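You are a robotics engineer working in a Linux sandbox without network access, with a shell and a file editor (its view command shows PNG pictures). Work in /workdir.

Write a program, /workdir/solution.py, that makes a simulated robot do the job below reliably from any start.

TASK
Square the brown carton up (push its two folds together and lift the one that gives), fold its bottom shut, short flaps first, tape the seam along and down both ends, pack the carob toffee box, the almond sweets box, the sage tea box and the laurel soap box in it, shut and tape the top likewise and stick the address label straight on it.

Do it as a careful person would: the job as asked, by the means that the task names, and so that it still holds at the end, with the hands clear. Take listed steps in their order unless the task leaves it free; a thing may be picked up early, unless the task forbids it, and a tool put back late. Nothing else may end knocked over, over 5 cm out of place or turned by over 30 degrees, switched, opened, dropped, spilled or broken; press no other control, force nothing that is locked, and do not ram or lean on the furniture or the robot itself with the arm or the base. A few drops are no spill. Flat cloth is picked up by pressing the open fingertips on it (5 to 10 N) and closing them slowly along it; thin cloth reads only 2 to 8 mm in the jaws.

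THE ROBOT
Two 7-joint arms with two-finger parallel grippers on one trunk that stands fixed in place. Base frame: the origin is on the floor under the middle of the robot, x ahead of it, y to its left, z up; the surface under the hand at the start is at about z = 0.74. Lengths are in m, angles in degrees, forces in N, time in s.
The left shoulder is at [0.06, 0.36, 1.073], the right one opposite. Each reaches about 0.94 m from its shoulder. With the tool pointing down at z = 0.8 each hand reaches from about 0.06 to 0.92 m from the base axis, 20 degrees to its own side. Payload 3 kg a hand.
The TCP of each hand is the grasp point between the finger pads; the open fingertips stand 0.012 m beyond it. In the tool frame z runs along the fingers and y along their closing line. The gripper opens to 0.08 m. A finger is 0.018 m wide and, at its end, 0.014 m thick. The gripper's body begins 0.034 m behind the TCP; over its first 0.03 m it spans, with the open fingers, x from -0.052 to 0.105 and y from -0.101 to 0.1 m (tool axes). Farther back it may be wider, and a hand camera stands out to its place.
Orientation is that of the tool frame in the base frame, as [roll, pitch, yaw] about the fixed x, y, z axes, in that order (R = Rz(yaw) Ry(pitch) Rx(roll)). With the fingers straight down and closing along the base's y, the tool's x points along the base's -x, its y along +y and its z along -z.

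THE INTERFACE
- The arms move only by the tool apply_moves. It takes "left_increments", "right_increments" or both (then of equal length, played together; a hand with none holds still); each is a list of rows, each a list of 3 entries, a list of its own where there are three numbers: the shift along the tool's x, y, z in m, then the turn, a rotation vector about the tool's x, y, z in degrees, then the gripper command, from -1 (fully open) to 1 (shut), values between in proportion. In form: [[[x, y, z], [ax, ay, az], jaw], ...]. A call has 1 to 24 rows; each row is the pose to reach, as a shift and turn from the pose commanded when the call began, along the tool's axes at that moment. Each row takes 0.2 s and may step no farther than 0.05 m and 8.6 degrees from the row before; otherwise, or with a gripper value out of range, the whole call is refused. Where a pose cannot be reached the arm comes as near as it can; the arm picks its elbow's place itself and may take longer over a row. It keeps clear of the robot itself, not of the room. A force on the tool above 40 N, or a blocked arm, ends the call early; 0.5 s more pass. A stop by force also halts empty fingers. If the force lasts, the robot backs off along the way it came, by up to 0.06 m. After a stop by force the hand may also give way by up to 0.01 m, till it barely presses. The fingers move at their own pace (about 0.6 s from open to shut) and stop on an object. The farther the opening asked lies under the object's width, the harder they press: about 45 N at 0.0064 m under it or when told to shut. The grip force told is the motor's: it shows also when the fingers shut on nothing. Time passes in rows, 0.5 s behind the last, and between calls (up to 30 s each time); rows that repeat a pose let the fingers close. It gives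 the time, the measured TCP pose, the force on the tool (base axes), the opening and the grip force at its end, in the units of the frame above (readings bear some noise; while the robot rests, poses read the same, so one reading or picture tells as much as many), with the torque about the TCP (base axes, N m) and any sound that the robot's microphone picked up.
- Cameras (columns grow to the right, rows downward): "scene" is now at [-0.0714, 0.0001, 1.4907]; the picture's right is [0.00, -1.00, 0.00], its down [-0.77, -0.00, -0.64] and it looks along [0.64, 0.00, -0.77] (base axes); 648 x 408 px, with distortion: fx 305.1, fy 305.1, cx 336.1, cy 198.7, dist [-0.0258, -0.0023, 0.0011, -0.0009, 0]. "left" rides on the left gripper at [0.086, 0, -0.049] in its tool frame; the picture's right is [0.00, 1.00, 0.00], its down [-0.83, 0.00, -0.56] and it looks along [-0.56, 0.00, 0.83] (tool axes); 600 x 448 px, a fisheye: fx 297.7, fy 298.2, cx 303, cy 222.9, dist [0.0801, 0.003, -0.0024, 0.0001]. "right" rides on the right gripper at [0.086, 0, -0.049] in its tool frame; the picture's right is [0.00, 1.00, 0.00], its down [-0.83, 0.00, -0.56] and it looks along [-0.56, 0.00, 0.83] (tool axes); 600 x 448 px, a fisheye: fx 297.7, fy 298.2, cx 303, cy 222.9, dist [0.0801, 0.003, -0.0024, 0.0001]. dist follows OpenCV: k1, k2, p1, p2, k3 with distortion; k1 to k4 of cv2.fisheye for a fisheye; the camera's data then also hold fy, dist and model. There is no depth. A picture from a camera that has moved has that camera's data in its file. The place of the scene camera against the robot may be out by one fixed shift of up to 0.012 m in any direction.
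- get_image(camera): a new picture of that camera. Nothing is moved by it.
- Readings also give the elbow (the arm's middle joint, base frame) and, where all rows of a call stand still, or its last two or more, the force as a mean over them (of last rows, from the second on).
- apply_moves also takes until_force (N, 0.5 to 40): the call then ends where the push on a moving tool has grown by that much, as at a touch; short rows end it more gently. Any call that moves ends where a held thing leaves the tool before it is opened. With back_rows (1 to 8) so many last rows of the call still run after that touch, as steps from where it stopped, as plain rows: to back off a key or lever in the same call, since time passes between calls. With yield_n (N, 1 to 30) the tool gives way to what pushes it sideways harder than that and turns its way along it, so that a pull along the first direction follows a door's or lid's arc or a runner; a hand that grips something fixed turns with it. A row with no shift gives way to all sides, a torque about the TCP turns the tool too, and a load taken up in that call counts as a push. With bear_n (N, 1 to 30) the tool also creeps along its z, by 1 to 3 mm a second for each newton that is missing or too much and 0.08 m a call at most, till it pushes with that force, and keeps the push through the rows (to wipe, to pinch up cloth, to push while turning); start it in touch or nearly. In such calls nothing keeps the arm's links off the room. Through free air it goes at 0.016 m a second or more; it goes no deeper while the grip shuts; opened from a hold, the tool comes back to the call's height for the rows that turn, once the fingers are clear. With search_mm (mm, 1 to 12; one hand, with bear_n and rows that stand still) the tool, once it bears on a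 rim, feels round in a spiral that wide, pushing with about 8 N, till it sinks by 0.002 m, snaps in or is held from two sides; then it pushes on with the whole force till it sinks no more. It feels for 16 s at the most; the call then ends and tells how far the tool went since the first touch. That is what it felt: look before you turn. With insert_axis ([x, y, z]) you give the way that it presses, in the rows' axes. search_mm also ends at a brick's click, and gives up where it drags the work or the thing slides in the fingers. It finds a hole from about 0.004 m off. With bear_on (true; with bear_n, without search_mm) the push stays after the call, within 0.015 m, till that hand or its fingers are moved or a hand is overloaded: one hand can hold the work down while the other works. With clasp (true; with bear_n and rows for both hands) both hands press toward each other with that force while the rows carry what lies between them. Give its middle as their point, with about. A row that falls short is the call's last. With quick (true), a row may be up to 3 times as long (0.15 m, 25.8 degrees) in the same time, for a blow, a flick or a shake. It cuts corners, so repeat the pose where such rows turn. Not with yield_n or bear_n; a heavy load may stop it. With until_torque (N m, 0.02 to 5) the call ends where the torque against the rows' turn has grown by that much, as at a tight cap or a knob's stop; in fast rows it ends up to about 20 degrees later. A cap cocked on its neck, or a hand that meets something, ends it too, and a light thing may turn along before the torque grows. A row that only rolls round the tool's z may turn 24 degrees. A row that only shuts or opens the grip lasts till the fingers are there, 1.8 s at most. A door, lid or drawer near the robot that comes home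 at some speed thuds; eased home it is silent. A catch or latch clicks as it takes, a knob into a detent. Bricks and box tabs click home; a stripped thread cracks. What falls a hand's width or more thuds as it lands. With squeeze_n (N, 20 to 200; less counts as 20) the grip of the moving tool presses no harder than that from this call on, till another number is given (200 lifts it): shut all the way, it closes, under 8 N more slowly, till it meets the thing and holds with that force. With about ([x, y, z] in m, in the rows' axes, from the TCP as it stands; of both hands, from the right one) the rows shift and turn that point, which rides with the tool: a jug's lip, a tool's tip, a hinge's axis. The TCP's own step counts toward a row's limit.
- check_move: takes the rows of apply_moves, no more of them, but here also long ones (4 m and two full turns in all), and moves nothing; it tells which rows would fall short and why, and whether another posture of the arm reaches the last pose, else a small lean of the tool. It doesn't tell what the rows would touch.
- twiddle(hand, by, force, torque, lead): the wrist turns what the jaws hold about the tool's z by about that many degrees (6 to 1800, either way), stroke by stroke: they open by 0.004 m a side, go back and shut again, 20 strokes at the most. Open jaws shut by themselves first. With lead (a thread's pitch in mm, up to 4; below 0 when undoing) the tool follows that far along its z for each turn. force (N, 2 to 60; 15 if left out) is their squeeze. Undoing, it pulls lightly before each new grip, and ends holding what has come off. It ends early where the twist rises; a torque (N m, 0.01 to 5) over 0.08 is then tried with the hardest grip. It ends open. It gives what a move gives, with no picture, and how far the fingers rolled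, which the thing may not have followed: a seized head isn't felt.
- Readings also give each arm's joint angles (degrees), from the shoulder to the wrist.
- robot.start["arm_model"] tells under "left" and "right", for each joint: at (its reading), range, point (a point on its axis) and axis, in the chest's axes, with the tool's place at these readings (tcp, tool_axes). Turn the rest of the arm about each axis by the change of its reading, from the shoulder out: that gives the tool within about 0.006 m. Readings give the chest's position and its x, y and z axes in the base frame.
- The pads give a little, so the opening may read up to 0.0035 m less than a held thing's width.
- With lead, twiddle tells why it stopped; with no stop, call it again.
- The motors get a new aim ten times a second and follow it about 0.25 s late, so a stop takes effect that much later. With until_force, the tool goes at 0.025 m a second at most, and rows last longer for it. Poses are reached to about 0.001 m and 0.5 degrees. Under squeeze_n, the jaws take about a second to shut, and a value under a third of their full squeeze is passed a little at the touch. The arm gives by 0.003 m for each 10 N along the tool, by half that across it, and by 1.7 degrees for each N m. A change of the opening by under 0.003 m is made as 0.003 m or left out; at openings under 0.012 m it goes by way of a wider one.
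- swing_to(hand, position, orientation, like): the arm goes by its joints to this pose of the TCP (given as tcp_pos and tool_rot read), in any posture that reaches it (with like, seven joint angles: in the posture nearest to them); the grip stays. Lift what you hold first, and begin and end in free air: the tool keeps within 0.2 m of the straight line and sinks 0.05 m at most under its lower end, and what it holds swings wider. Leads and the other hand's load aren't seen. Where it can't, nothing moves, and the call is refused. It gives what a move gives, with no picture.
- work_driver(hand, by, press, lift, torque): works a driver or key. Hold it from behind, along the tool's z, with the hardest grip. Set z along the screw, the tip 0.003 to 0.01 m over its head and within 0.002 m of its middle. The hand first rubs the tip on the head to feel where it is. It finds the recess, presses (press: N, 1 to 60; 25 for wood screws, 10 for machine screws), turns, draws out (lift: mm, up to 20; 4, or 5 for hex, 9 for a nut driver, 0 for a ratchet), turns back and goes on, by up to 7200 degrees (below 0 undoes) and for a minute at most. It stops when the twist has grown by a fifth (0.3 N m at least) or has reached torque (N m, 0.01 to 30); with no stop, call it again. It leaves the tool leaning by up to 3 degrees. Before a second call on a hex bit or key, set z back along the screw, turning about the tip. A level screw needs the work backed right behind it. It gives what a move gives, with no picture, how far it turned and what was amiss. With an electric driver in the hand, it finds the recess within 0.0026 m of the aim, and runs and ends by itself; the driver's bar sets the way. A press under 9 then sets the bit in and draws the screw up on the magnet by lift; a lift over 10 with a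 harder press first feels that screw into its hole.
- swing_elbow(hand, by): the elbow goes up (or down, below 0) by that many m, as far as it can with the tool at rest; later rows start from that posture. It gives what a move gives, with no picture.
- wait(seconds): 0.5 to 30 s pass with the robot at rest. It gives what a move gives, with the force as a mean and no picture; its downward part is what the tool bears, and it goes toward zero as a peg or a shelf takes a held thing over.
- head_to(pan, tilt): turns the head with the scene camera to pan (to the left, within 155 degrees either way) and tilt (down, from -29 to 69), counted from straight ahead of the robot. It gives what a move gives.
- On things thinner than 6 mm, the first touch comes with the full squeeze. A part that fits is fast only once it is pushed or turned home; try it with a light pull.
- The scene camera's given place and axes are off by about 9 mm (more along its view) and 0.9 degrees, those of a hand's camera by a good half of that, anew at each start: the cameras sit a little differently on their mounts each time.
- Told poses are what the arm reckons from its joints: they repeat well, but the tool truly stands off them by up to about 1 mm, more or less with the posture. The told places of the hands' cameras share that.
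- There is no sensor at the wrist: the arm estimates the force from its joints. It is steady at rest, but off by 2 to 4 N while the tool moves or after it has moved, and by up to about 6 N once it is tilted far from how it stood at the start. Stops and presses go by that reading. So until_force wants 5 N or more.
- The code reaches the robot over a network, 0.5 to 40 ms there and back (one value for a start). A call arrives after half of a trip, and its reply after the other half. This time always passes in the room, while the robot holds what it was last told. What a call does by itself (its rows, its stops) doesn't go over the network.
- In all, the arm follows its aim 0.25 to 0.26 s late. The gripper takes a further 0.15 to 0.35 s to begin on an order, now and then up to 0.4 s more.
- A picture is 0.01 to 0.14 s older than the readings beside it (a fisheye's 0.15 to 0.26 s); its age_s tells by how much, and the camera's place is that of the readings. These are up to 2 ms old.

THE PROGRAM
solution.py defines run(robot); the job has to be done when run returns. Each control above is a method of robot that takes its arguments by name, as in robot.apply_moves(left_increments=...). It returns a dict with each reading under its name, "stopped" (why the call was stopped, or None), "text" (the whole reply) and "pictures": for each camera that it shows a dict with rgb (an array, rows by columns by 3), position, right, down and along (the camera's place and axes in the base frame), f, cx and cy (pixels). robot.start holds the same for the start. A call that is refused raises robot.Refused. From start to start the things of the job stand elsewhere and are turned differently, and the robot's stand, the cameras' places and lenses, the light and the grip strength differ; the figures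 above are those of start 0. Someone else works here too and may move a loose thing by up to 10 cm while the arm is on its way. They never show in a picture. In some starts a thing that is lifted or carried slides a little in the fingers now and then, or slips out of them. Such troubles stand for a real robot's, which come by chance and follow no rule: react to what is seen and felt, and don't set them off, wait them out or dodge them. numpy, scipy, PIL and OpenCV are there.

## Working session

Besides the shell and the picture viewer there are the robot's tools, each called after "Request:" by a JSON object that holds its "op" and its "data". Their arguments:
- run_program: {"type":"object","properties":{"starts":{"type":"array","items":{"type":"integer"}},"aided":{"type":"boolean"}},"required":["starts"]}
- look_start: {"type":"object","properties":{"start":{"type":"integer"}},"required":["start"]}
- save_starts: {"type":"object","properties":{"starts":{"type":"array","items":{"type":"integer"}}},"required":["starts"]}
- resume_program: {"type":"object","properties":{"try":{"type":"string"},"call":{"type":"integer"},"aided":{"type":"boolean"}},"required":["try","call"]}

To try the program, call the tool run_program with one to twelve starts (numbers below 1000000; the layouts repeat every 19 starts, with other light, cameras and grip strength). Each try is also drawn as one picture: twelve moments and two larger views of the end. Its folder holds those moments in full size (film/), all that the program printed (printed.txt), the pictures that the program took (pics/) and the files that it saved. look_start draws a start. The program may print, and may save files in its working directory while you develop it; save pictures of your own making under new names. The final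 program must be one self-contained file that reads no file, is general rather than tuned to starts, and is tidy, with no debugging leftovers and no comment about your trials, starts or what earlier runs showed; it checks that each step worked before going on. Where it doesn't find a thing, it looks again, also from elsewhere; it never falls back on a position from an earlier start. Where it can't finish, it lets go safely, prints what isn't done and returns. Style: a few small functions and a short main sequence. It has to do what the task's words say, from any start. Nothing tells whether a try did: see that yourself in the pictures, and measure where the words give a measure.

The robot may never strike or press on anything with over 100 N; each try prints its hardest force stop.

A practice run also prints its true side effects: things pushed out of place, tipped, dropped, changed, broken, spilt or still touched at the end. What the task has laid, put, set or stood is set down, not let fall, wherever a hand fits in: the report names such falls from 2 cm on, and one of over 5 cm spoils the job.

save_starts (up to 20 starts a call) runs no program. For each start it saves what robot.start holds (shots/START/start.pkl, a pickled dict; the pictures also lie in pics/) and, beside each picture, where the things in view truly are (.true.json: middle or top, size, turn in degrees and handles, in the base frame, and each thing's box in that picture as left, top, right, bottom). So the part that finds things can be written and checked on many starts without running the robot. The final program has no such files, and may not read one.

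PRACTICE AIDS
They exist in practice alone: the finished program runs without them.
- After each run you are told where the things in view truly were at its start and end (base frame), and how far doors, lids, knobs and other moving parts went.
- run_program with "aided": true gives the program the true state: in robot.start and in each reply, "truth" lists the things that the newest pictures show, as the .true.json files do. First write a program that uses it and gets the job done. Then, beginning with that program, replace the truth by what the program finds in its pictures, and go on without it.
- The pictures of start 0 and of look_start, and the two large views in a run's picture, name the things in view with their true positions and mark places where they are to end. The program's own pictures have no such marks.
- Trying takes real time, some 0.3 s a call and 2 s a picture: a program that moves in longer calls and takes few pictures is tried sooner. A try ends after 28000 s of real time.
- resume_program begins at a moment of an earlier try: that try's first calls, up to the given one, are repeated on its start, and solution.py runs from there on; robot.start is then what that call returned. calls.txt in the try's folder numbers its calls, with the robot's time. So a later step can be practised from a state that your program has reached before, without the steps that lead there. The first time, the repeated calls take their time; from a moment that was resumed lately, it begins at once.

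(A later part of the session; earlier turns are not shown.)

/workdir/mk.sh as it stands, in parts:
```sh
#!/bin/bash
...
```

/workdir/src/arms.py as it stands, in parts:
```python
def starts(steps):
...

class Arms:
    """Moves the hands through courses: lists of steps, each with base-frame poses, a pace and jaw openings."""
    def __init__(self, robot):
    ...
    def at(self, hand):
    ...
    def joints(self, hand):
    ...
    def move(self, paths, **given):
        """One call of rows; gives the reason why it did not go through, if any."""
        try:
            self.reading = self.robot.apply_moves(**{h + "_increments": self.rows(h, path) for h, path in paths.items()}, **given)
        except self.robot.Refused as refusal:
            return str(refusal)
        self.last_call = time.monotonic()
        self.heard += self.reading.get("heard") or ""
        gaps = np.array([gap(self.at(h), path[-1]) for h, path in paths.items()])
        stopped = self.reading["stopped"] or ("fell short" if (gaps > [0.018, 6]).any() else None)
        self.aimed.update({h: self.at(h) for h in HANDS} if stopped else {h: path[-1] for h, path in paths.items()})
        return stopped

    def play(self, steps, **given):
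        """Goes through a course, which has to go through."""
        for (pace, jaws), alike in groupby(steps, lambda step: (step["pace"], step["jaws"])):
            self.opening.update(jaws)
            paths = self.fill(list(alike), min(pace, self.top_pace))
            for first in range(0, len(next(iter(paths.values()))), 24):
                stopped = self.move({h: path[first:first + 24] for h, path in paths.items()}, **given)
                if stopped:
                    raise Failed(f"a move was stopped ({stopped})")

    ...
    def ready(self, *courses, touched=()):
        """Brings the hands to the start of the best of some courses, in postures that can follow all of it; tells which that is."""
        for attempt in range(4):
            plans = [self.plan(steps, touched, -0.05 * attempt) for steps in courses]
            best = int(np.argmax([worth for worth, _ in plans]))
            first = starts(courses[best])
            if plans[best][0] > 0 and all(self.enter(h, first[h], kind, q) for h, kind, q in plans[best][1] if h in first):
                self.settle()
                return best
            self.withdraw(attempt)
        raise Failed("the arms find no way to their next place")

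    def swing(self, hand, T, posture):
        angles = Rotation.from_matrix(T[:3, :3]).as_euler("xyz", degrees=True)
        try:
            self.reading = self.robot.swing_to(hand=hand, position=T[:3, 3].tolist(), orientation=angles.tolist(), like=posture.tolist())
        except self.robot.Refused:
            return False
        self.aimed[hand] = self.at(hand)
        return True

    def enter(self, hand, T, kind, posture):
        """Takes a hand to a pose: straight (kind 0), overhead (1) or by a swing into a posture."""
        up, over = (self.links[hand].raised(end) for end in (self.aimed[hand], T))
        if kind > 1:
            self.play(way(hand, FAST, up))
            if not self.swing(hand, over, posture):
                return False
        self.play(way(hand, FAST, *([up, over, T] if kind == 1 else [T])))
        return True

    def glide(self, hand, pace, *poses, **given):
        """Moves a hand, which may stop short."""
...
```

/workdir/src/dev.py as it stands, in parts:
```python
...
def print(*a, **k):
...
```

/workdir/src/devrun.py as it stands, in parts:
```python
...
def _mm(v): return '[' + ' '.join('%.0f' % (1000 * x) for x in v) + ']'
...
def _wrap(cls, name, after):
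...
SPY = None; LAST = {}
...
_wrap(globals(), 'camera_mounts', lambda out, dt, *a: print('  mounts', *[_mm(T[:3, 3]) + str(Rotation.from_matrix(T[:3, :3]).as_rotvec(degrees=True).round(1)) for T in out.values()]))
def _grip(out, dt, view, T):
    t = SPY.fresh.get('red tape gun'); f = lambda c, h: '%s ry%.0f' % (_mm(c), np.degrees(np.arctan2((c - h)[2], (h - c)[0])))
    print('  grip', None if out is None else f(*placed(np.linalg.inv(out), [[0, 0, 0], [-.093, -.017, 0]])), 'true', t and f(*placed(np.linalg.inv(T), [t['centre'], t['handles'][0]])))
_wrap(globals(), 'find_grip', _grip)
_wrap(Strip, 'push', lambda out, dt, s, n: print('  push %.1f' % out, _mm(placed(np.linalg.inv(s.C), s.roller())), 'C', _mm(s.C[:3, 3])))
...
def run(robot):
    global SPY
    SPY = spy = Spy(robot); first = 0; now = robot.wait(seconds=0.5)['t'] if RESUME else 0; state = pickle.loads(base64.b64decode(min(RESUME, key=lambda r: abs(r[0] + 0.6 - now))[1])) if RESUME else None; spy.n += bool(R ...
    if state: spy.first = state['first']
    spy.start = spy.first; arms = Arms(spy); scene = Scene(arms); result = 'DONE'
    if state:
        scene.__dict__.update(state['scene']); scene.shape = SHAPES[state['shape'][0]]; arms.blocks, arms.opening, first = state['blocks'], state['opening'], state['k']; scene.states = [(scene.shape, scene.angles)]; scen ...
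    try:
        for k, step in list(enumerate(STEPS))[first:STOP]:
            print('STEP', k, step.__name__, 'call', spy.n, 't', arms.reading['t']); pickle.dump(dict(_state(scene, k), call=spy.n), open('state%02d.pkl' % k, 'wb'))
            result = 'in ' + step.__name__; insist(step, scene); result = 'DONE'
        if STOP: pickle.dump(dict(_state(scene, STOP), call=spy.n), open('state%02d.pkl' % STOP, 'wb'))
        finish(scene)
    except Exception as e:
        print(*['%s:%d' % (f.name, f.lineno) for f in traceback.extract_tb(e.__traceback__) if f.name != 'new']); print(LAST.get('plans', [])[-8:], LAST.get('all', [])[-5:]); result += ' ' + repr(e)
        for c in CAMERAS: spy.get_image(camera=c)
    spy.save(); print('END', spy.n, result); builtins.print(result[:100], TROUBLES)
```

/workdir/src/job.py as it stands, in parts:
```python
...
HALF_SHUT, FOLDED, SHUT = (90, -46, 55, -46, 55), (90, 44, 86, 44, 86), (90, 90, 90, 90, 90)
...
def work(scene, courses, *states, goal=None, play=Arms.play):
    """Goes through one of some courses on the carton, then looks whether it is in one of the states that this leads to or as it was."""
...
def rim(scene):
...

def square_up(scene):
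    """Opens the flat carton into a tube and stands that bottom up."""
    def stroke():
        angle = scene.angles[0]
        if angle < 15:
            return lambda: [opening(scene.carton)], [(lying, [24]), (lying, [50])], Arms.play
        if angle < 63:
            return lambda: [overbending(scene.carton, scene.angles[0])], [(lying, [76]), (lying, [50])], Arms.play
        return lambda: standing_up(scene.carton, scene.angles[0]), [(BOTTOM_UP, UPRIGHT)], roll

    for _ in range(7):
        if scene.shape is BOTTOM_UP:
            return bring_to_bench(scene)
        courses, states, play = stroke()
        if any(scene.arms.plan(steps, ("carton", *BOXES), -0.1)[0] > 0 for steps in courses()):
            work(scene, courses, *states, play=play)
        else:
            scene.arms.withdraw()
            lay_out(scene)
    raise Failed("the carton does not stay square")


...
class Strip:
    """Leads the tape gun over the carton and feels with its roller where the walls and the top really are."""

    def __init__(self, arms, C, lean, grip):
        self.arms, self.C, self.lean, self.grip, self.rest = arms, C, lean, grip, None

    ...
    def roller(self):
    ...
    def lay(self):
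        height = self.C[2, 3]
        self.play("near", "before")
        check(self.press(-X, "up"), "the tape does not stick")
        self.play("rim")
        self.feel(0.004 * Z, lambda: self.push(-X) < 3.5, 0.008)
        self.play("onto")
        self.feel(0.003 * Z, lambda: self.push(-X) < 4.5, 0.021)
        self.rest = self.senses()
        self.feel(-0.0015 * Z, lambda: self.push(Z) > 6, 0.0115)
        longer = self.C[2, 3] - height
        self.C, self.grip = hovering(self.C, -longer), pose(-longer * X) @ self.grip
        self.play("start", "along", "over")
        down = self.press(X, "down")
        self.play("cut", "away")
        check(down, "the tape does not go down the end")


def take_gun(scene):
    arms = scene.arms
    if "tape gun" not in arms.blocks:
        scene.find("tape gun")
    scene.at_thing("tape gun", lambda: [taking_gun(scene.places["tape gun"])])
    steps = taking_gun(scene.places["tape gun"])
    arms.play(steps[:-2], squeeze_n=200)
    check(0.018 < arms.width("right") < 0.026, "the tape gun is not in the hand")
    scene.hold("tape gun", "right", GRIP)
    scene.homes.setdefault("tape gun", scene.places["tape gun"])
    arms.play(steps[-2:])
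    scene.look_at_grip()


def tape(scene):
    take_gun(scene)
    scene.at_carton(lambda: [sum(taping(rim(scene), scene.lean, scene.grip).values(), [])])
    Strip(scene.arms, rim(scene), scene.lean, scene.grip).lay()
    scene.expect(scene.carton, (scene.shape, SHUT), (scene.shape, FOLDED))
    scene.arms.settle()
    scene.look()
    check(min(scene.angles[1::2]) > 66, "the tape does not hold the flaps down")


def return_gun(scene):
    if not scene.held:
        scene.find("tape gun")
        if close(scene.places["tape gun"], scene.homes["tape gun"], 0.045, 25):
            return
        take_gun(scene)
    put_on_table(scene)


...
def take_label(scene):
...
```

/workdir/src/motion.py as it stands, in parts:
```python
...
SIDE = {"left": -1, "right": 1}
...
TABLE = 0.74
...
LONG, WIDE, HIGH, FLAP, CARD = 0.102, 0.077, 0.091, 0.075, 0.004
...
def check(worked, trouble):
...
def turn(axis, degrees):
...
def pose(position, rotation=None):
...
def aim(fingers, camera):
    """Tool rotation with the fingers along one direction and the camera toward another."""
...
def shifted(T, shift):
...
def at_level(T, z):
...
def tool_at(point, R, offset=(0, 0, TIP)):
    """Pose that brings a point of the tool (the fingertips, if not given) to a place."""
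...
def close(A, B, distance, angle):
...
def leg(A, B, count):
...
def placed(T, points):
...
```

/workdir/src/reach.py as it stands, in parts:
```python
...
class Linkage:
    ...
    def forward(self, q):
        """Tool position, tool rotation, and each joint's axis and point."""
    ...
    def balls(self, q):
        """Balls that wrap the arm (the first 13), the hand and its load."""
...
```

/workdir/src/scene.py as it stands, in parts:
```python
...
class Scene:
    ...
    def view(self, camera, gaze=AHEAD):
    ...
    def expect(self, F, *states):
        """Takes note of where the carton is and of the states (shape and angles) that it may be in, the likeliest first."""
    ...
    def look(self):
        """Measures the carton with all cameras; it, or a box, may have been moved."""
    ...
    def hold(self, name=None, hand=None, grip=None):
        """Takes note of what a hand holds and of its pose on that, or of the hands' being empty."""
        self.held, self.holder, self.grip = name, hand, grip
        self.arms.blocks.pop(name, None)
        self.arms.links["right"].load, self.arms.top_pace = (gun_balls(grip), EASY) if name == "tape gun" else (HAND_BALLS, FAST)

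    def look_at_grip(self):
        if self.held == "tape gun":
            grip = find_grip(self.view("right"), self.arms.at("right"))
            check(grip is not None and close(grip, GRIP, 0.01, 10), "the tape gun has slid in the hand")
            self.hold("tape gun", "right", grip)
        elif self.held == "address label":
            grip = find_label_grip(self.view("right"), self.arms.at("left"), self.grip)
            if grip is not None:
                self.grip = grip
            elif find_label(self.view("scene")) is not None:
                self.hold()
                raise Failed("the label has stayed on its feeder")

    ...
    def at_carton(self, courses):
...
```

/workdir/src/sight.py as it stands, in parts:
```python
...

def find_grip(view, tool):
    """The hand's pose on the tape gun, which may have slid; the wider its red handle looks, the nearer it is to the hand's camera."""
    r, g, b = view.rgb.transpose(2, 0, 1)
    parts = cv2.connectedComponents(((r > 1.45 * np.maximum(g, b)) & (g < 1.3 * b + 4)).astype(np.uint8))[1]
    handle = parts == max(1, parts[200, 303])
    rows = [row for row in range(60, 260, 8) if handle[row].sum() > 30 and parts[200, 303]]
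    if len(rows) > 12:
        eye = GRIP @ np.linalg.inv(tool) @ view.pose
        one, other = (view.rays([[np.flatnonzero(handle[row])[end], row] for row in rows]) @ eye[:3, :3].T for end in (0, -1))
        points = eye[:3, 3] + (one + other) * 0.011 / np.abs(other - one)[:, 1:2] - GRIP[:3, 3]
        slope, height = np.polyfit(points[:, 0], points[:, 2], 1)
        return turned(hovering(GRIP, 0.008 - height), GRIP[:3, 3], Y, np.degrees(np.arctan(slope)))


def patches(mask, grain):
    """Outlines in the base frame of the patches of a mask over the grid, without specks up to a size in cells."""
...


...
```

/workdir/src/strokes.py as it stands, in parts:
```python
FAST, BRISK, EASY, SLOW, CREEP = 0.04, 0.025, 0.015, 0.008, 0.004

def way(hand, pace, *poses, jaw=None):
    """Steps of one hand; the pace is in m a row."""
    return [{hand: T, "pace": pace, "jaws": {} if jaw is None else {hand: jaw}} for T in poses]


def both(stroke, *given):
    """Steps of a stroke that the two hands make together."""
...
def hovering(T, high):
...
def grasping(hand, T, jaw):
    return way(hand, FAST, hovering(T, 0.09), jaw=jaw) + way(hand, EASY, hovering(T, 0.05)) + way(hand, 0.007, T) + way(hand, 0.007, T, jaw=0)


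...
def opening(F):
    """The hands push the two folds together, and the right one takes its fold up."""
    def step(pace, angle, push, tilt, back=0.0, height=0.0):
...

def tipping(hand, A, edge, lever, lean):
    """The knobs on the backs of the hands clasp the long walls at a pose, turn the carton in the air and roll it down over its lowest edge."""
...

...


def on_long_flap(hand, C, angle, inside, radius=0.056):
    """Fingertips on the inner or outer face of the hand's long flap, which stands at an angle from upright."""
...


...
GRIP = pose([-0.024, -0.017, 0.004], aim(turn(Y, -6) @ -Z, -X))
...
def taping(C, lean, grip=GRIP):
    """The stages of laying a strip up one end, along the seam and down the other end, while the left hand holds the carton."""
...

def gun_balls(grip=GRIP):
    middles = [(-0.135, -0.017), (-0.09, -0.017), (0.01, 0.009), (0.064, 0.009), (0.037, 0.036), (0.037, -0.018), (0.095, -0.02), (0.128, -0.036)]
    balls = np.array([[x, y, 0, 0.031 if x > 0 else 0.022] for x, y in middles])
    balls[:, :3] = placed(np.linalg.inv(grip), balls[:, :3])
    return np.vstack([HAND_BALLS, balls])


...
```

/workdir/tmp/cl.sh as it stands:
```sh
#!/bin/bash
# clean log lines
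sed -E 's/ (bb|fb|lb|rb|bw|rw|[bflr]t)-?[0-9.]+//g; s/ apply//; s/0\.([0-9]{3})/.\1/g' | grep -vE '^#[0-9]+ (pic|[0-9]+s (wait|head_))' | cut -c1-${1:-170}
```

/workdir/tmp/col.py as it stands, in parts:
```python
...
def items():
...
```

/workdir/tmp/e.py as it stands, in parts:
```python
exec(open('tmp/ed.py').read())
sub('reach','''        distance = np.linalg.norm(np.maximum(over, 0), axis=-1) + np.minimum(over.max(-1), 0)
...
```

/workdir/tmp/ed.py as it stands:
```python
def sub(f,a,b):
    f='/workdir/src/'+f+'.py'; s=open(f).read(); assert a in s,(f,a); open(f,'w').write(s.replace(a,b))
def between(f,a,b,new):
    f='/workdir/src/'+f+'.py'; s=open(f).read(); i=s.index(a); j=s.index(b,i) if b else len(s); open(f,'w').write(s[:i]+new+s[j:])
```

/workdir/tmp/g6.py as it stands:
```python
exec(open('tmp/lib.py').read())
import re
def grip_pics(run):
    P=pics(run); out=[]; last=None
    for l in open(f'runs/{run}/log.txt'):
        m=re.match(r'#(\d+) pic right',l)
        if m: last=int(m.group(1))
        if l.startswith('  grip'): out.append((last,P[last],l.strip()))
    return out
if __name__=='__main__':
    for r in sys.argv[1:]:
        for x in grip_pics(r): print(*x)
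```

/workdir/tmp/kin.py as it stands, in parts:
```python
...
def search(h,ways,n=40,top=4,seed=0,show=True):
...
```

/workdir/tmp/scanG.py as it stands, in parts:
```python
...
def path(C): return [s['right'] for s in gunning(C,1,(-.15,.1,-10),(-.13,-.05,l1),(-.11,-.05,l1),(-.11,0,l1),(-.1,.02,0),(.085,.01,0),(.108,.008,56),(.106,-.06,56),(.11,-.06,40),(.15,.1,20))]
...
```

```bash
cd /workdir && cat > tmp/e1.py <<'EOF'
exec(open('tmp/ed.py').read())
# 1 grip check
between('sight','def find_grip(view, tool):','def patches(','''def handle_width(view):
    """How wide the handle of the held tape gun looks to the hand's camera, which tells how near to that it is."""
    r, g, b = view.rgb.transpose(2, 0, 1)
    parts = cv2.connectedComponents(((r > 1.45 * np.maximum(g, b)) & (g < 1.3 * b + 4)).astype(np.uint8))[1]
    return np.median(np.sum(parts[40:240] == max(1, parts[200, 303]), axis=1))


''')
sub('scene','''            grip = find_grip(self.view("right"), self.arms.at("right"))
            check(grip is not None and close(grip, GRIP, 0.01, 10), "the tape gun has slid in the hand")
            self.hold("tape gun", "right", grip)
''','''            check(abs(handle_width(self.view("right")) - self.grip) < 0.13 * self.grip, "the tape gun has slid in the hand")
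''')
sub('scene','''of its pose on that, or of''','''of how it holds that, or of''')
sub('scene',"(gun_balls(grip), EASY)","(gun_balls(), EASY)")
sub('strokes',"def gun_balls(grip=GRIP):","def gun_balls():")
sub('strokes',"placed(np.linalg.inv(grip), balls[:, :3])","placed(np.linalg.inv(GRIP), balls[:, :3])")
sub('job','''scene.hold("tape gun", "right", GRIP)''','''scene.hold("tape gun", "right", handle_width(scene.view("right")))''')
sub('job','''    def __init__(self, arms, C, lean, grip):
        self.arms, self.C, self.lean, self.grip, self.rest = arms, C, lean, grip, None''','''    def __init__(self, arms, C, lean):
        self.arms, self.C, self.lean, self.grip, self.rest = arms, C, lean, GRIP, None''')
# 2 leave
sub('job','''        check(down, "the tape does not go down the end")
''','''        check(down, "the tape does not go down the end")

    def leave(self):
        """Takes the gun off the carton, outward first if it is beside that."""
        s, _, h = placed(np.linalg.inv(self.C), self.roller())
        out = shifted(self.arms.aimed["right"], 0.03 * np.sign(s) * (abs(s) > LONG) * self.C[:3, 0])
        if h < 0.08:
            self.arms.glide("right", SLOW, out, hovering(out, 0.1 - h))
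''')
between('job','def tape(scene):','    scene.expect(scene.carton, (scene.shape, SHUT)','''def tape(scene):
    shove_back(scene)
    take_gun(scene)
    scene.at_carton(lambda: [sum(taping(rim(scene), scene.lean).values(), [])])
    strip = Strip(scene.arms, rim(scene), scene.lean)
    try:
        strip.lay()
    finally:
        strip.leave()
''')
# 3 shove
between('strokes','def tipping(','def on_long_flap','''def knob_at(hand, F, lean=0, spare=-0.002, lift=0):
    """The knob on the back of a hand against its long wall."""
    g = SIDE[hand]
    R = turn(Y, lean) @ turn(X, -15 * g) @ aim(-Z, g * Y)
    return hovering(F, lift) @ tool_at([0, g * (0.079 + spare), 0], R, (-0.052, 0, -0.045))


def clasping(hand, A, lean):
    return (way(hand, FAST, knob_at(hand, at_level(A, 1.05), lean / 2, 0.04), knob_at(hand, A, lean, 0.03, 0.03), jaw=0.012)
            + way(hand, 0.01, knob_at(hand, A, lean, 0.02)) + way(hand, CREEP, knob_at(hand, A, lean)))


def unclasping(hand, B, lean):
    return way(hand, 0.006, knob_at(hand, B, lean, 0.02, 0.005)) + way(hand, FAST, knob_at(hand, at_level(B, 1.05), lean, 0.04))


def tipping(hand, A, edge, lever, lean):
    """The hands clasp the long walls at a pose, turn the carton in the air and roll it down over its lowest edge."""
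    arc = [edge @ pose(turn(Y, -a) @ lever) for a in (70, 80, 90)]
    flight = [at_level(F, TABLE + np.linalg.norm(lever) + 0.012) for F in [A] + leg(A, arc[0], 5)]
    poses = [knob_at(hand, F, lean - a) for F, a in zip(flight + arc, (0, 14, 28, 42, 56, 70, 70, 60, 48))]
    return clasping(hand, A, lean) + way(hand, 0.012, *poses[:6]) + way(hand, 0.006, *poses[6:]) + unclasping(hand, arc[2], lean - 48)


def shoving(hand, A, B):
    """The hands clasp the long walls and slide the carton from one pose to another."""
    return clasping(hand, A, 0) + way(hand, SLOW, *(knob_at(hand, F) for F in leg(A, B, 4))) + unclasping(hand, B, 0)


''')
sub('job','''def square_up(scene):''','''def shove_back(scene):
    """Slides the carton back to its place if it was moved after its flaps were folded."""
    for _ in range(3):
        if not close(scene.carton, scene.bench, 0.025, 8):
            height = rim(scene)[2, 3] - 0.012
            work(scene, lambda: [both(shoving, at_level(scene.carton, height), at_level(scene.bench, height))],
                 (scene.shape, scene.angles), goal=scene.bench, play=roll)


def square_up(scene):''')
sub('job','''    if not scene.held:
        take_label(scene)''','''    if not scene.held:
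        shove_back(scene)
        take_label(scene)''')
# 4 swing halves
between('arms','    def swing(self','    def enter(','''    def swing(self, hand, T, posture, splits=3):
        """Takes a hand to a pose by its joints, in halves if the robot finds no way for the whole."""
        angles = Rotation.from_matrix(T[:3, :3]).as_euler("xyz", degrees=True)
        try:
            self.reading = self.robot.swing_to(hand=hand, position=T[:3, 3].tolist(), orientation=angles.tolist(), like=posture.tolist())
        except self.robot.Refused:
            half = (self.joints(hand) + posture) / 2
            (p,), (R,) = self.links[hand].forward(half[None])[:2]
            return splits and p[2] > 1.05 and self.swing(hand, pose(p, R), half, splits - 1) and self.swing(hand, T, posture, splits - 1)
        self.aimed[hand] = self.at(hand)
        return True

''')
# 5 wary
sub('strokes','''def way(hand, pace, *poses, jaw=None):
    """Steps of one hand; the pace is in m a row."""
    return [{hand: T, "pace": pace, "jaws": {} if jaw is None else {hand: jaw}} for T in poses]''','''def way(hand, pace, *poses, jaw=None, wary=False):
    """Steps of one hand; the pace is in m a row, and wary steps end at a touch."""
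    return [{hand: T, "pace": pace, "jaws": {} if jaw is None else {hand: jaw}, "wary": wary} for T in poses]''')
sub('strokes',"way(hand, EASY, hovering(T, 0.05)) + way(hand, 0.007, T) + way(hand, 0.007, T, jaw=0)","way(hand, EASY, hovering(T, 0.05)) + way(hand, 0.005, T, wary=True) + way(hand, CREEP, T, jaw=0)")
sub('arms','''        for (pace, jaws), alike in groupby(steps, lambda step: (step["pace"], step["jaws"])):
            self.opening.update(jaws)
''','''        for (pace, jaws, wary), alike in groupby(steps, lambda step: (step["pace"], step["jaws"], step["wary"])):
            self.opening.update(jaws)
            touch = dict(until_force=9) if wary else {}
''')
sub('arms',"for h, path in paths.items()}, **given)\n                if stopped:","for h, path in paths.items()}, **given, **touch)\n                if stopped:")
# 6 jaws
sub('arms','''            first = starts(courses[best])
''','''            first = starts(courses[best])
            self.opening.update({h: jaw for step in courses[best] for h, jaw in step["jaws"].items() if step[h] is first[h]})
''')
sub('devrun',"_wrap(globals(), 'find_grip', _grip)","_wrap(globals(), 'handle_width', _grip)")
sub('devrun',"def _grip(out, dt, view, T):\n    t =","def _grip(out, dt, view):\n    T = ARMS.at('right'); t =")
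sub('devrun',"None if out is None else f(*placed(np.linalg.inv(out), [[0, 0, 0], [-.093, -.017, 0]])), 'true'","out, 'true'")
sub('devrun',"    global SPY\n","    global SPY, ARMS\n")
sub('devrun',"arms = Arms(spy);","ARMS = arms = Arms(spy);")
EOF
python3 tmp/e1.py && grep -n "scene.grip\|self.grip" src/*.py | cut -c1-170; cat > tmp/g7.py <<'EOF'
exec(open('tmp/g6.py').read().split("if __name__")[0])
for d in sorted(glob.glob('runs/0[678]*_start*')):
    run=d[5:]
    if run<'075' or not os.path.exists(d+'/log.pkl'): continue
    out=[]
    for n,f,l in grip_pics(run):
        m=re.search(r'true \[(\S+) (\S+) (\S+)\] ry(\S+)',l)
        out.append('%.0f(%s)'%(handle_width(view(f)),'%s,%s'%m.group(3,4) if m else '?'))
    if out: print(run,*out)
EOF
OMP_NUM_THREADS=1 python3 tmp/g7.py 2>&1 | cut -c1-220
```

```text
src/devrun.py:58:        scene.__dict__.update(state['scene']); scene.shape = SHAPES[state['shape'][0]]; arms.blocks, arms.opening, first = state['blocks'], state['openin
src/job.py:245:        self.arms, self.C, self.lean, self.grip, self.rest = arms, C, lean, GRIP, None
src/job.py:249:            self.arms.play(taping(self.C, self.lean, self.grip)[stage])
src/job.py:252:        return placed(self.arms.aimed["right"] @ np.linalg.inv(self.grip), ROLLER)
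src/job.py:294:        self.C, self.grip = hovering(self.C, -longer), pose(-longer * X) @ self.grip
src/job.py:380:    steps = scene.at_carton(lambda: [sticking(F, scene.grip) for F in label_spots(scene.carton)])
src/scene.py:20:        self.held = self.holder = self.grip = None
src/scene.py:120:        self.held, self.holder, self.grip = name, hand, grip
src/scene.py:126:            check(abs(handle_width(self.view("right")) - self.grip) < 0.13 * self.grip, "the tape gun has slid in the hand")
src/scene.py:128:            grip = find_label_grip(self.view("right"), self.arms.at("left"), self.grip)
src/scene.py:130:                self.grip = grip
075_start1 109(-1,-9) 109(-1,-9) 110(-1,-9) 109(-2,-9)
075_start12 360(19,21) 361(18,22) 113(-2,-9) 360(18,21)
075_start15 131(-1,-9) 127(0,-8) 134(-3,-9) 131(-2,-9) 130(-2,-9)
075_start16 117(-2,-9) 119(-2,-9)
075_start17 324(17,21) 0(17,23) 200(10,8) 113(-2,-9) 108(-2,-9)
075_start18 209(16,17)
075_start3 113(-1,-8) 110(32,10)
075_start6 136(-2,-9)
076_start17 196(6,7) 196(6,7) 197(6,6)
078_start17 197(6,7)
079_start18 152(9,8)
080_start1 164(7,6) 165(8,6) 164(8,6) 166(8,6)
080_start11 149(8,6) 149(8,6) 153(7,6) 153(8,7)
080_start12 186(7,8) 182(7,7) 192(6,7) 190(5,7) 191(8,9) 188(7,8)
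080_start15 209(7,6) 214(8,6) 212(7,6) 213(8,6)
080_start16 193(7,6) 193(7,6) 192(7,6) 194(6,6)
080_start17 199(6,6) 200(6,7)
080_start18 148(8,7) 147(9,7) 149(7,7) 149(9,6)
080_start6 240(6,5) 241(6,6) 243(7,6) 243(6,6)
080_start9 192(7,7) 194(7,7) 188(7,6) 189(7,6)
081_start14 213(7,6) 215(7,6) 222(6,6) 224(7,7)
081_start19 190(7,7) 188(8,7) 190(7,7) 189(7,6)
081_start21 198(8,9) 194(8,8) 187(7,7) 187(7,7)
081_start23 182(8,6) 182(8,6) 186(8,6) 188(7,6)
081_start24 182(7,7) 183(7,7) 180(8,7) 180(8,7) 178(8,7) 174(7,6) 176(8,7) 176(7,6)
081_start26 206(6,6) 207(7,6) 201(6,6) 202(7,6)
081_start29 163(7,6) 162(7,6) 162(7,6) 161(7,6)
081_start3 170(8,8) 170(7,7) 174(7,8) 176(7,8)
081_start31 295(8,7) 296(7,7) 277(7,6) 280(7,7)
081_start32 314(8,6) 310(7,6) 328(8,7) 325(8,7) 324(7,6) 324(7,7) 344(6,7) 328(7,7)
081_start36 175(7,7) 174(7,7) 182(6,7) 180(6,7)
081_start8 202(8,7) 201(8,7) 214(7,7) 212(7,7)
```

```bash
cd /workdir && cat > tmp/g7.py <<'EOF'
exec(open('tmp/g6.py').read().split("if __name__")[0])
def prof(view):
    r, g, b = view.rgb.transpose(2, 0, 1)
    parts = cv2.connectedComponents(((r > 1.45 * np.maximum(g, b)) & (g < 1.3 * b + 4)).astype(np.uint8))[1]
    return np.median(np.sum(parts[40:360] == max(1, parts[200, 303]), axis=1).reshape(4,-1),1)
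for d in sorted(glob.glob('runs/0[678]*_start*')):
    run=d[5:]
    if run<'075' or not os.path.exists(d+'/log.pkl'): continue
    out=[]; G=grip_pics(run)
    for n,f,l in G:
        m=re.search(r'true \[(\S+) (\S+) (\S+)\] ry(\S+)',l)
        out.append(str((6550/np.maximum(prof(view(f)),10)).round().astype(int)))
    if out: print(run,*out[:6])
print(grip_pics('075_start3'))
EOF
OMP_NUM_THREADS=1 python3 tmp/g7.py 2>&1 | cut -c1-260
```

```text
075_start1 [57 61 69 80] [57 61 69 81] [57 61 69 81] [58 61 69 81]
075_start12 [17 18 20 31] [17 18 20 30] [57 60 66 78] [17 18 20 28]
075_start15 [49 51 57 66] [49 52 58 68] [47 50 55 65] [49 52 57 67] [49 52 57 67]
075_start16 [53 57 64 74] [52 56 64 74]
075_start17 [21 20 18 20] [655 655 655 655] [31 34 42 58] [57 57 63 74] [58 62 64 75]
075_start18 [32 27 37 65]
075_start3 [56 59 66 79] [ 54  63  78 111]
075_start6 [46 49 55 64]
076_start17 [30 35 43 59] [31 35 43 60] [30 34 42 60]
078_start17 [30 35 42 59]
079_start18 [39 45 55 80]
080_start1 [36 42 52 69] [36 41 51 68] [36 42 51 68] [36 41 51 68]
080_start11 [40 46 56 77] [40 45 56 79] [39 45 55 76] [39 45 55 79]
080_start12 [32 37 46 61] [32 37 45 62] [31 36 44 59] [31 36 44 60] [31 36 45 61] [31 36 44 62]
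080_start15 [28 33 40 53] [28 32 39 52] [28 32 39 53] [28 32 39 53]
080_start16 [31 36 44 59] [31 35 44 58] [31 36 44 59] [31 35 43 59]
080_start17 [30 34 42 58] [30 34 42 58]
080_start18 [40 46 57 79] [40 46 57 82] [40 46 57 78] [39 46 57 82]
080_start6 [25 28 35 46] [25 28 34 46] [24 28 34 46] [24 28 34 45]
080_start9 [31 36 43 58] [31 35 43 58] [31 36 44 59] [32 36 44 59]
081_start14 [28 32 39 52] [28 32 38 51] [27 31 38 51] [26 30 37 49]
081_start19 [31 36 44 61] [31 36 45 62] [31 36 44 60] [31 36 44 60]
081_start21 [30 34 42 59] [31 35 43 62] [32 36 45 61] [32 37 45 63]
081_start23 [33 37 46 62] [33 37 45 61] [32 36 45 60] [32 36 44 60]
081_start24 [32 37 47 63] [32 37 46 64] [33 38 47 64] [33 37 46 65] [33 38 47 64] [34 39 48 65]
081_start26 [29 33 41 54] [29 33 40 54] [30 34 42 56] [30 34 41 56]
081_start29 [36 42 52 71] [37 42 52 73] [37 42 52 71] [37 42 52 74]
081_start3 [35 40 50 70] [35 40 49 73] [34 39 49 69] [34 39 49 72]
081_start31 [20 23 28 39] [20 23 28 38] [21 25 30 41] [22 24 30 41]
081_start32 [19 22 27 36] [20 22 27 36] [18 21 25 35] [19 21 25 35] [18 21 25 35] [19 21 25 35]
081_start36 [34 39 49 69] [34 39 49 70] [32 38 47 66] [33 38 46 69]
081_start8 [29 34 42 56] [30 34 42 56] [28 32 40 54] [28 32 40 54]
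[(299, '/workdir/runs/075_start3/pics/328_right.png', 'grip [-35 17 -0] ry-10 true [-36 18 -1] ry-8'), (548, '/workdir/runs/075_start3/pics/580_right.png', 'grip [-38 17 34] ry8 true [-34 17 32] ry10')]
```

```bash
cd /workdir && cat > tmp/e1.py <<'EOF'
exec(open('tmp/ed.py').read())
between('sight','def handle_width(view):','def patches(','''def handle_distances(view):
    """How far four stretches of the held tape gun's handle are from the hand's camera, by how wide they look."""
    r, g, b = view.rgb.transpose(2, 0, 1)
    parts = cv2.connectedComponents(((r > 1.45 * np.maximum(g, b)) & (g < 1.3 * b + 4)).astype(np.uint8))[1]
    widths = np.sum(parts[40:360] == max(1, parts[200, 303]), axis=1).reshape(4, -1)
    return 0.022 * view.lens[0, 0] / (1 + np.median(widths, 1))


''')
sub('scene','''check(abs(handle_width(self.view("right")) - self.grip) < 0.13 * self.grip, "the''','''check(np.allclose(handle_distances(self.view("right")), self.grip, 0.07, 0.002), "the''')
sub('job','handle_width','handle_distances')
sub('devrun','handle_width','handle_distances')
sub('devrun',"out, 'true'","_mm(out), 'true'")
EOF
python3 tmp/e1.py && ./mk.sh 0 runs/081_start3/state16.pkl runs/081_start14/state16.pkl runs/081_start32/state14.pkl
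```

```text
runs/081_start3/state16.pkl call 664 t 1067.3
runs/081_start14/state16.pkl call 655 t 1046.7
runs/081_start32/state14.pkl call 533 t 837.7
```

Request:
{"op": "resume_program", "data": {"try": "081_start3", "call": 664, "aided": true}}

```text
start 3: the program ran to its end; ended at 1231 s after 99 calls; force stops 0; side effects: none; picture: runs/082_start3/film.png
truly, at the start (base frame, m): brown carton middle [0.405, -0.175, 0.742], turned -90.0 degrees; carob toffee box middle [0.282, -0.033, 0.756], turned -5.0 degrees; brown carton inside top [0.365, -0.175, 0.818], turned -90.0 degrees; almond sweets box middle [0.29, 0.152, 0.758], turned -76.0 degrees; sage tea box middle [0.442, 0.012, 0.76], turned -52.0 degrees; laurel soap box middle [0.468, 0.212, 0.755], turned -92.0 degrees; address label middle [0.535, 0.08, 0.815], turned -90.0 degrees; brown carton back wall middle [0.405, -0.325, 0.751], turned to 178.0 degrees (shut 90.0, open 0.0); brown carton back top flap middle [0.489, -0.325, 0.751], turned to 0.0 degrees (shut 90.0, open 0.0); brown carton back bottom flap middle [0.321, -0.325, 0.751], turned to 0.0 degrees (shut 90.0, open 0.0); label feeder middle [0.561, 0.08, 0.777], turned -90.0 degrees; brown carton front top flap middle [0.489, -0.175, 0.742], turned to 0.0 degrees (shut 90.0, open 0.0); brown carton left wall middle [0.405, -0.15, 0.748], turned to 2.0 degrees (shut 90.0, open 0.0); brown carton left top flap middle [0.485, -0.15, 0.748], turned to 0.0 degrees (shut 90.0, open 0.0); brown carton front bottom flap middle [0.321, -0.175, 0.742], turned to 0.0 degrees (shut 90.0, open 0.0); brown carton left bottom flap middle [0.325, -0.15, 0.748], turned to 0.0 degrees (shut 90.0, open 0.0)
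truly, at the end (base frame, m): brown carton middle [0.594, -0.106, 0.787], turned -83.0 degrees; almond sweets box middle [0.51, -0.071, 0.797], turned -82.0 degrees; laurel soap box middle [0.521, -0.162, 0.802], turned -82.0 degrees; address label middle [0.473, -0.122, 0.863], turned -173.0 degrees
truly, parts that move: brown carton back wall turns from 90 (shut) to 0 (open) degrees: 178 at the start, 46 to 178 on the way, 92.5 at the end; brown carton back top flap turns from 90 (shut) to 0 (open) degrees: 0 at the start, -66.6 to 90 on the way, 49.6 at the end; brown carton back bottom flap turns from 90 (shut) to 0 (open) degrees: 0 at the start, -45.7 to 90.3 on the way, 90 at the end; brown carton front top flap turns from 90 (shut) to 0 (open) degrees: 0 at the start, -63.8 to 88.7 on the way, 48.9 at the end; brown carton left wall turns from 90 (shut) to 0 (open) degrees: 2 at the start, 2 to 134 on the way, 87.5 at the end; brown carton left top flap turns from 90 (shut) to 0 (open) degrees: 0 at the start, 0 to 93.9 on the way, 88.7 at the end; brown carton front bottom flap turns from 90 (shut) to 0 (open) degrees: 0 at the start, -45.2 to 90.3 on the way, 90 at the end; brown carton left bottom flap turns from 90 (shut) to 0 (open) degrees: 0 at the start, 0 to 107.7 on the way, 89.7 at the end
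in stick_label GivenUp() ['the label does not sit straight on the carton', 'the arms find no way to their next place', 'the arms find no way to their next place', 'the arms find no way to their next place']
```

Request:
{"op": "resume_program", "data": {"try": "081_start14", "call": 655, "aided": true}}

```text
start 14: the program ran to its end; ended at 1135 s after 54 calls; force stops 0; side effects: none; picture: runs/083_start14/film.png
truly, at the start (base frame, m): brown carton middle [0.35, -0.18, 0.742], turned -91.0 degrees; carob toffee box middle [0.302, -0.003, 0.756], turned 175.0 degrees; brown carton inside top [0.31, -0.179, 0.818], turned -91.0 degrees; almond sweets box middle [0.3, 0.11, 0.758], turned 141.0 degrees; sage tea box middle [0.419, -0.008, 0.76], turned -133.0 degrees; laurel soap box middle [0.436, 0.149, 0.755], turned -95.0 degrees; address label middle [0.547, 0.091, 0.815], turned -108.0 degrees; leaflet middle [0.674, -0.242, 0.873], turned -102.0 degrees; label feeder middle [0.571, 0.083, 0.777], turned -108.0 degrees; brown carton back top flap middle [0.433, -0.33, 0.751], turned to 0.0 degrees (shut 90.0, open 0.0); brown carton front top flap middle [0.434, -0.18, 0.742], turned to 0.0 degrees (shut 90.0, open 0.0); brown carton back wall middle [0.349, -0.329, 0.751], turned to 178.0 degrees (shut 90.0, open 0.0); brown carton left top flap middle [0.43, -0.155, 0.748], turned to 0.0 degrees (shut 90.0, open 0.0); brown carton left wall middle [0.35, -0.154, 0.748], turned to 2.0 degrees (shut 90.0, open 0.0); red tape gun middle [0.473, -0.645, 0.769], turned 10.0 degrees; brown carton back bottom flap middle [0.265, -0.329, 0.751], turned to 0.0 degrees (shut 90.0, open 0.0)
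truly, at the end (base frame, m): brown carton middle [0.281, -0.07, 0.787], turned 58.0 degrees; address label middle [0.381, -0.127, 0.835], turned 149.0 degrees; leaflet middle [0.674, -0.242, 0.873], turned -102.0 degrees; brown carton back top flap middle [0.383, -0.125, 0.833], turned to 90.3 degrees (shut 90.0, open 0.0); red tape gun middle [0.476, -0.644, 0.769], turned 12.0 degrees; brown carton left top flap middle [0.313, -0.161, 0.829], turned to 90.0 degrees (shut 90.0, open 0.0); brown carton back wall middle [0.415, -0.145, 0.787], turned to 92.6 degrees (shut 90.0, open 0.0)
truly, parts that move: brown carton back top flap turns from 90 (shut) to 0 (open) degrees: 0 at the start, -72.6 to 90.3 on the way, 90.3 at the end; brown carton front top flap turns from 90 (shut) to 0 (open) degrees: 0 at the start, -68.8 to 90.3 on the way, 90.3 at the end; brown carton back wall turns from 90 (shut) to 0 (open) degrees: 178 at the start, 46.2 to 178 on the way, 92.6 at the end; brown carton left top flap turns from 90 (shut) to 0 (open) degrees: 0 at the start, 0 to 91.8 on the way, 90 at the end; brown carton left wall turns from 90 (shut) to 0 (open) degrees: 2 at the start, 2 to 133.8 on the way, 87.4 at the end; brown carton back bottom flap turns from 90 (shut) to 0 (open) degrees: 0 at the start, -45.9 to 90.3 on the way, 90 at the end; brown carton front bottom flap turns from 90 (shut) to 0 (open) degrees: 0 at the start, -45.3 to 90.3 on the way, 90 at the end; brown carton left bottom flap turns from 90 (shut) to 0 (open) degrees: 0 at the start, 0 to 106.7 on the way, 89.7 at the end
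DONE []
```

Request:
{"op": "resume_program", "data": {"try": "081_start32", "call": 593, "aided": true}}

```text
start 32: the program ran to its end; ended at 1520 s after 391 calls; force stops 1, the hardest at 40 N; side effects: none; picture: runs/084_start32/film.png
truly, at the start (base frame, m): brown carton middle [0.445, -0.181, 0.742], turned -68.0 degrees; carob toffee box middle [0.333, 0.019, 0.756], turned -92.0 degrees; brown carton inside top [0.408, -0.196, 0.818], turned -68.0 degrees; almond sweets box middle [0.386, 0.112, 0.758], turned -11.0 degrees; sage tea box middle [0.476, 0.089, 0.76], turned -80.0 degrees; laurel soap box middle [0.479, 0.218, 0.755], turned 46.0 degrees; address label middle [0.599, 0.181, 0.815], turned -89.0 degrees; label feeder middle [0.625, 0.182, 0.777], turned -89.0 degrees; brown carton back top flap middle [0.579, -0.288, 0.751], turned to 0.0 degrees (shut 90.0, open 0.0); brown carton back wall middle [0.501, -0.32, 0.751], turned to 178.0 degrees (shut 90.0, open 0.0); brown carton front top flap middle [0.523, -0.149, 0.742], turned to 0.0 degrees (shut 90.0, open 0.0); brown carton left top flap middle [0.51, -0.128, 0.748], turned to 0.0 degrees (shut 90.0, open 0.0); brown carton left wall middle [0.436, -0.158, 0.748], turned to 2.0 degrees (shut 90.0, open 0.0); brown carton back bottom flap middle [0.424, -0.351, 0.751], turned to 0.0 degrees (shut 90.0, open 0.0); brown carton left bottom flap middle [0.361, -0.188, 0.748], turned to 0.0 degrees (shut 90.0, open 0.0); brown carton front bottom flap middle [0.367, -0.212, 0.742], turned to 0.0 degrees (shut 90.0, open 0.0)
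truly, at the end (base frame, m): brown carton middle [0.412, -0.1, 0.787], turned 37.0 degrees; address label middle [0.445, -0.131, 0.835], turned 127.0 degrees; label feeder middle [0.624, 0.182, 0.777], turned -89.0 degrees; brown carton front top flap middle [0.435, -0.13, 0.833], turned to 90.3 degrees (shut 90.0, open 0.0); brown carton right top flap middle [0.513, -0.123, 0.829], turned to 90.0 degrees (shut 90.0, open 0.0); red tape gun middle [0.554, -0.544, 0.769], turned 3.0 degrees; brown carton right wall middle [0.543, -0.099, 0.787], turned to 87.4 degrees (shut 90.0, open 0.0); brown carton back top flap middle [0.486, -0.189, 0.833], turned to 90.3 degrees (shut 90.0, open 0.0); brown carton left top flap middle [0.409, -0.196, 0.829], turned to 90.0 degrees (shut 90.0, open 0.0); brown carton back wall middle [0.509, -0.219, 0.787], turned to 92.6 degrees (shut 90.0, open 0.0)
truly, parts that move: brown carton back top flap turns from 90 (shut) to 0 (open) degrees: 0 at the start, -66.3 to 90.3 on the way, 90.3 at the end; brown carton back wall turns from 90 (shut) to 0 (open) degrees: 178 at the start, 45.9 to 178 on the way, 92.6 at the end; brown carton front top flap turns from 90 (shut) to 0 (open) degrees: 0 at the start, -64.7 to 90.3 on the way, 90.3 at the end; brown carton left top flap turns from 90 (shut) to 0 (open) degrees: 0 at the start, 0 to 90.5 on the way, 90 at the end; brown carton left wall turns from 90 (shut) to 0 (open) degrees: 2 at the start, 2 to 134.1 on the way, 87.4 at the end; brown carton back bottom flap turns from 90 (shut) to 0 (open) degrees: 0 at the start, -45.1 to 90.3 on the way, 90 at the end; brown carton left bottom flap turns from 90 (shut) to 0 (open) degrees: 0 at the start, 0 to 107.5 on the way, 89.7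 at the end; brown carton front bottom flap turns from 90 (shut) to 0 (open) degrees: 0 at the start, -45.3 to 90.3 on the way, 90 at the end
in stick_label GivenUp() ['the arms find no way to their next place', 'a move was stopped (stopped in row 6 (right hand): the force', 'the label has stayed on its feeder', 'the hands do not get to the label', 'the hands do not get to the label']
```

```bash
cd /workdir; head -40 runs/082_start3/log.txt | tmp/cl.sh 190; echo; grep -vE "^#|push" runs/084_start32/log.txt | tmp/cl.sh 200 | head -90
```

```text
STEP 16 stick_label call 2 t 1076.0
#3 1082s L[.424 .077 .914] F[-0.7 -1.6 1.7] w50 lw87.5
  ready 1 / 2 3.63 l0r0 0s
  note label (.536,.080,0) err[1 -0] 0.3
#6 1084s L[.426 .079 .915] F[-1.6 -1.1 0.8] w50 lw87.5
#7 1086s L[.456 .079 .845] F[-2.0 -1.6 0.5] w50 lw87.5
#8 1088s L[.487 .080 .830] F[-2.3 0.2 0.8] w50 lw87.5
#9 1093s L[.451 .079 .875] F[-0.2 -1.7 -0.2] w0 lw87.5
#10 1096s L[.430 .079 .964] F[-1.8 -0.8 0.0] w0 lw87.5
#11 1098s L[.430 .078 1.137] F[-1.5 -0.5 -0.4] w0 lw87.5
  REFUSED it found no way there; nothing moved
#12 1101s swing L[.469 -.023 1.125] F[-0.8 -0.4 -1.1] w0 lw87.5
#13 1104s swing L[.436 -.199 1.137] F[1.9 -0.3 -0.3] w0 lw87.5
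#14 1106s L[.472 -.230 .959] F[1.9 0.7 -2.4] w0
  enter left True dq [ 1  0 -2  0  1  0  0] [ 39  22   7  86  43  79 -14]
#15 1107s R[.422 -.575 1.137] F[-0.8 -1.2 -2.2] w80 lw87.5
#16 1109s swing R[.402 -.302 1.137] F[-0.6 -1.7 -1.2] w80 lw87.5
#17 1111s R[.385 -.303 .979] F[0.1 -0.7 -1.2] w80 lw87.5
  enter right True dq [0 0 0 0 0 0 0] [-18 -44  16 148  27  75 -90]
  ready 0 / 2 3.08 l2r2 1s
#23 1120s L[.518 .401 1.136] F[0.7 0.9 -1.5] w0 lw87.5
#24 1122s R[.520 -.401 1.137] F[-0.7 -1.6 -1.1] w80
  WITHDRAW [] [0.05, 0.09, 0.19]
  look top (.523,-.147,-81) [ 92  59 109 106  90] sh0.96 err[0 -1] yaw-0.9 tilt90 lw88 7s
  NOT POISED []
#28 1128s R[.520 -.401 1.137] F[-1.6 -0.8 -1.5] w80
#29 1129s swing R[.499 -.248 1.137] F[-0.4 -0.2 -0.8] w80 lw87.5
#30 1131s R[.499 -.247 .979] F[-0.5 -1.1 -2.4] w80 lw87.5
  enter right True dq [ 2  1 -2  0 -1 -1  1] [ -46  -22   48  122   27   85 -140]

STEP 14 tape call 2 t 942.5
  ready 0 / 1 3.53 r0l0 0s
  note tape g (.552,-.545,5) err[-2 -1] 1.1
  grip [18 21 25 33] true [-27 17 6] ry6
  grip [18 20 24 33] true [-26 17 7] ry7
  ready 0 / 1 3.51 l0r0 1s
  grip [18 20 24 33] true [-26 17 7] ry7
  look top (.403,-.184,-143) [99 48 86 43 93] sh0.85 err[8 1] yaw-0.6 tilt90 lw87 0s
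  NOT POISED []
  WITHDRAW ['-0.87 r2l0'] [0.85]
  WITHDRAW ['-0.87 r2l0', '-0.82 r2l0'] [0.85]
  WITHDRAW ['-0.87 r2l0', '-0.82 r2l0', '-0.77 r2l0'] [0.85]
  WITHDRAW ['-0.87 r2l0', '-0.82 r2l0', '-0.77 r2l0', '-0.72 r2l0'] [0.85]
  FAILED the arms find no way to their next place insist:1439 tape:1719 at_carton:1390 approach:1383 ready:368 ['-0.87 r2l0', '-0.82 r2l0', '-0.77 r2l0', '-0.72 r2l0'] [0.85]
the arms find no way to their next place
  ready 0 / 1 3.52 r0l0 0s
  note tape g (.552,-.542,4) err[-2 0] 0.7
  WITHDRAW [] [0.85]
  LET GO done
  enter left True dq [-2  0  2  0  1  0  0] [ 57 -21   3 135  -1  51   6]
  ready 0 / 1 3.35 l2r0 1s
  look top (.399,-.188,-143) [92 51 86 51 93] sh0.95 err[2 0] yaw-0.6 tilt90 lw87 1s
  look top (.460,-.160,-143) [92 51 86 51 93] sh0.98 err[2 -0] yaw-0.3 tilt90 lw87 1s
  ready 0 / 1 3.60 r0l0 0s
  note tape g (.552,-.543,5) err[-2 -1] 1.7
  grip [20 23 28 37] true [-26 16 7] ry6
  grip [19 21 26 35] true [-26 17 8] ry7
  ready 0 / 1 3.57 r0l0 1s
  grip [19 21 26 36] true [-26 17 7] ry7
  look top (.459,-.159,-143) [95 47 95 49 93] sh0.97 err[2 2] yaw-0.1 tilt90 lw87 0s
  look top (.460,-.160,-144) [ 93  90 111 105  90] sh0.80 err[3 0] yaw0.6 tilt90 lw87 1s
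STEP 15 return_gun call 145 t 1185.8
  ready 0 / 1 3.60 r0l0 0s
  note tape g (.552,-.544,4) err[-2 0] 1.0
STEP 16 stick_label call 155 t 1207.1
  ready 1 / 2 3.61 l0r0 0s
  note label (.599,.182,1) err[0 1] 0.5
  REFUSED it found no way there; nothing moved
  enter left True dq [-1  0  1  0  0  0  0] [ 33  17   6  92  41  87 -23]
  ready 1 / 2 2.75 l2r0 1s
  look top (.461,-.160,-143) [ 93 101 111 105  89] sh0.97 err[4 -0] yaw0.5 tilt90 lw87 1s
  FAILED a move was stopped (stopped in row 6 (right hand): the force on the tool passed its limit at 40 N (the readings are from after the stop); the commande run:1904 insist:1439 stick_label:1775 pl
a move was stopped (stopped in row 6 (right hand): the force on the tool passed its limit at 40 N (the readings are from after the stop); the commanded pose is now the measured one)
  WITHDRAW ['3.48 l0r0'] [0.97, 0.8, 0.97]
  LET GO done
  ready 0 / 2 3.52 r0l0 1s
  FAILED the label has stayed on its feeder stick_label:1774 at_carton:1390 approach:1384 <lambda>:1390 look_at_grip:1376 [] [0.97, 0.97, 0.8, 0.97]
the label has stayed on its feeder
  WITHDRAW [] [0.97, 0.8, 0.97]
  LET GO done
  enter left True dq [-1  0  1  0  1  0  0] [ 29 -32  -5 153 -52  25 -24]
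  ready 0 / 2 3.35 l2r0 0s
  ready 0 / 1 3.59 l0r0 0s
  ready 0 / 1 3.63 l0r0 0s
  note label (.453,-.147,37) err[8 -16] 0.3
  NOT POISED []
  ready 0 / 2 3.56 l0r0 0s
  ready 0 / 1 3.61 l0r0 0s
  ready 0 / 1 3.63 l0r0 0s
  note label (.453,-.148,37) err[8 -17] -0.1
  NOT POISED []
  WITHDRAW [] [0.97, 0.8, 0.97]
  ready 0 / 2 3.58 l0r0 0s
  ready 0 / 1 3.60 l0r0 0s
  ready 0 / 1 3.63 l0r0 0s
  note label (.453,-.147,37) err[8 -16] 0.1
  NOT POISED []
  WITHDRAW [] [0.97, 0.8, 0.97]
  ready 0 / 2 3.59 l0r0 0s
  ready 0 / 1 3.60 l0r0 0s
  ready 0 / 1 3.63 l0r0 0s
  note label (.453,-.147,37) err[8 -16] -0.1
  NOT POISED []
  FAILED the hands do not get to the label insist:1439 stick_label:1773 take_label:1765 at_thing:1394 approach:1387 [] [0.97, 0.97, 0.8, 0.97]
the hands do not get to the label
  WITHDRAW [] [0.97, 0.8, 0.97]
  LET GO done
  ready 0 / 2 3.58 l0r0 0s
  ready 0 / 1 3.60 l0r0 0s
  ready 0 / 1 3.62 l0r0 0s
  note label (.453,-.148,37) err[8 -17] -0.1
  NOT POISED []
  ready 0 / 2 3.56 l0r0 0s
  ready 0 / 1 3.60 l0r0 0s
  ready 0 / 1 3.62 l0r0 0s
  note label (.453,-.147,37) err[8 -16] -0.0
  NOT POISED []
  WITHDRAW [] [0.97, 0.8, 0.97]
  ready 0 / 2 3.58 l0r0 0s
  ready 0 / 1 3.60 l0r0 0s
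```

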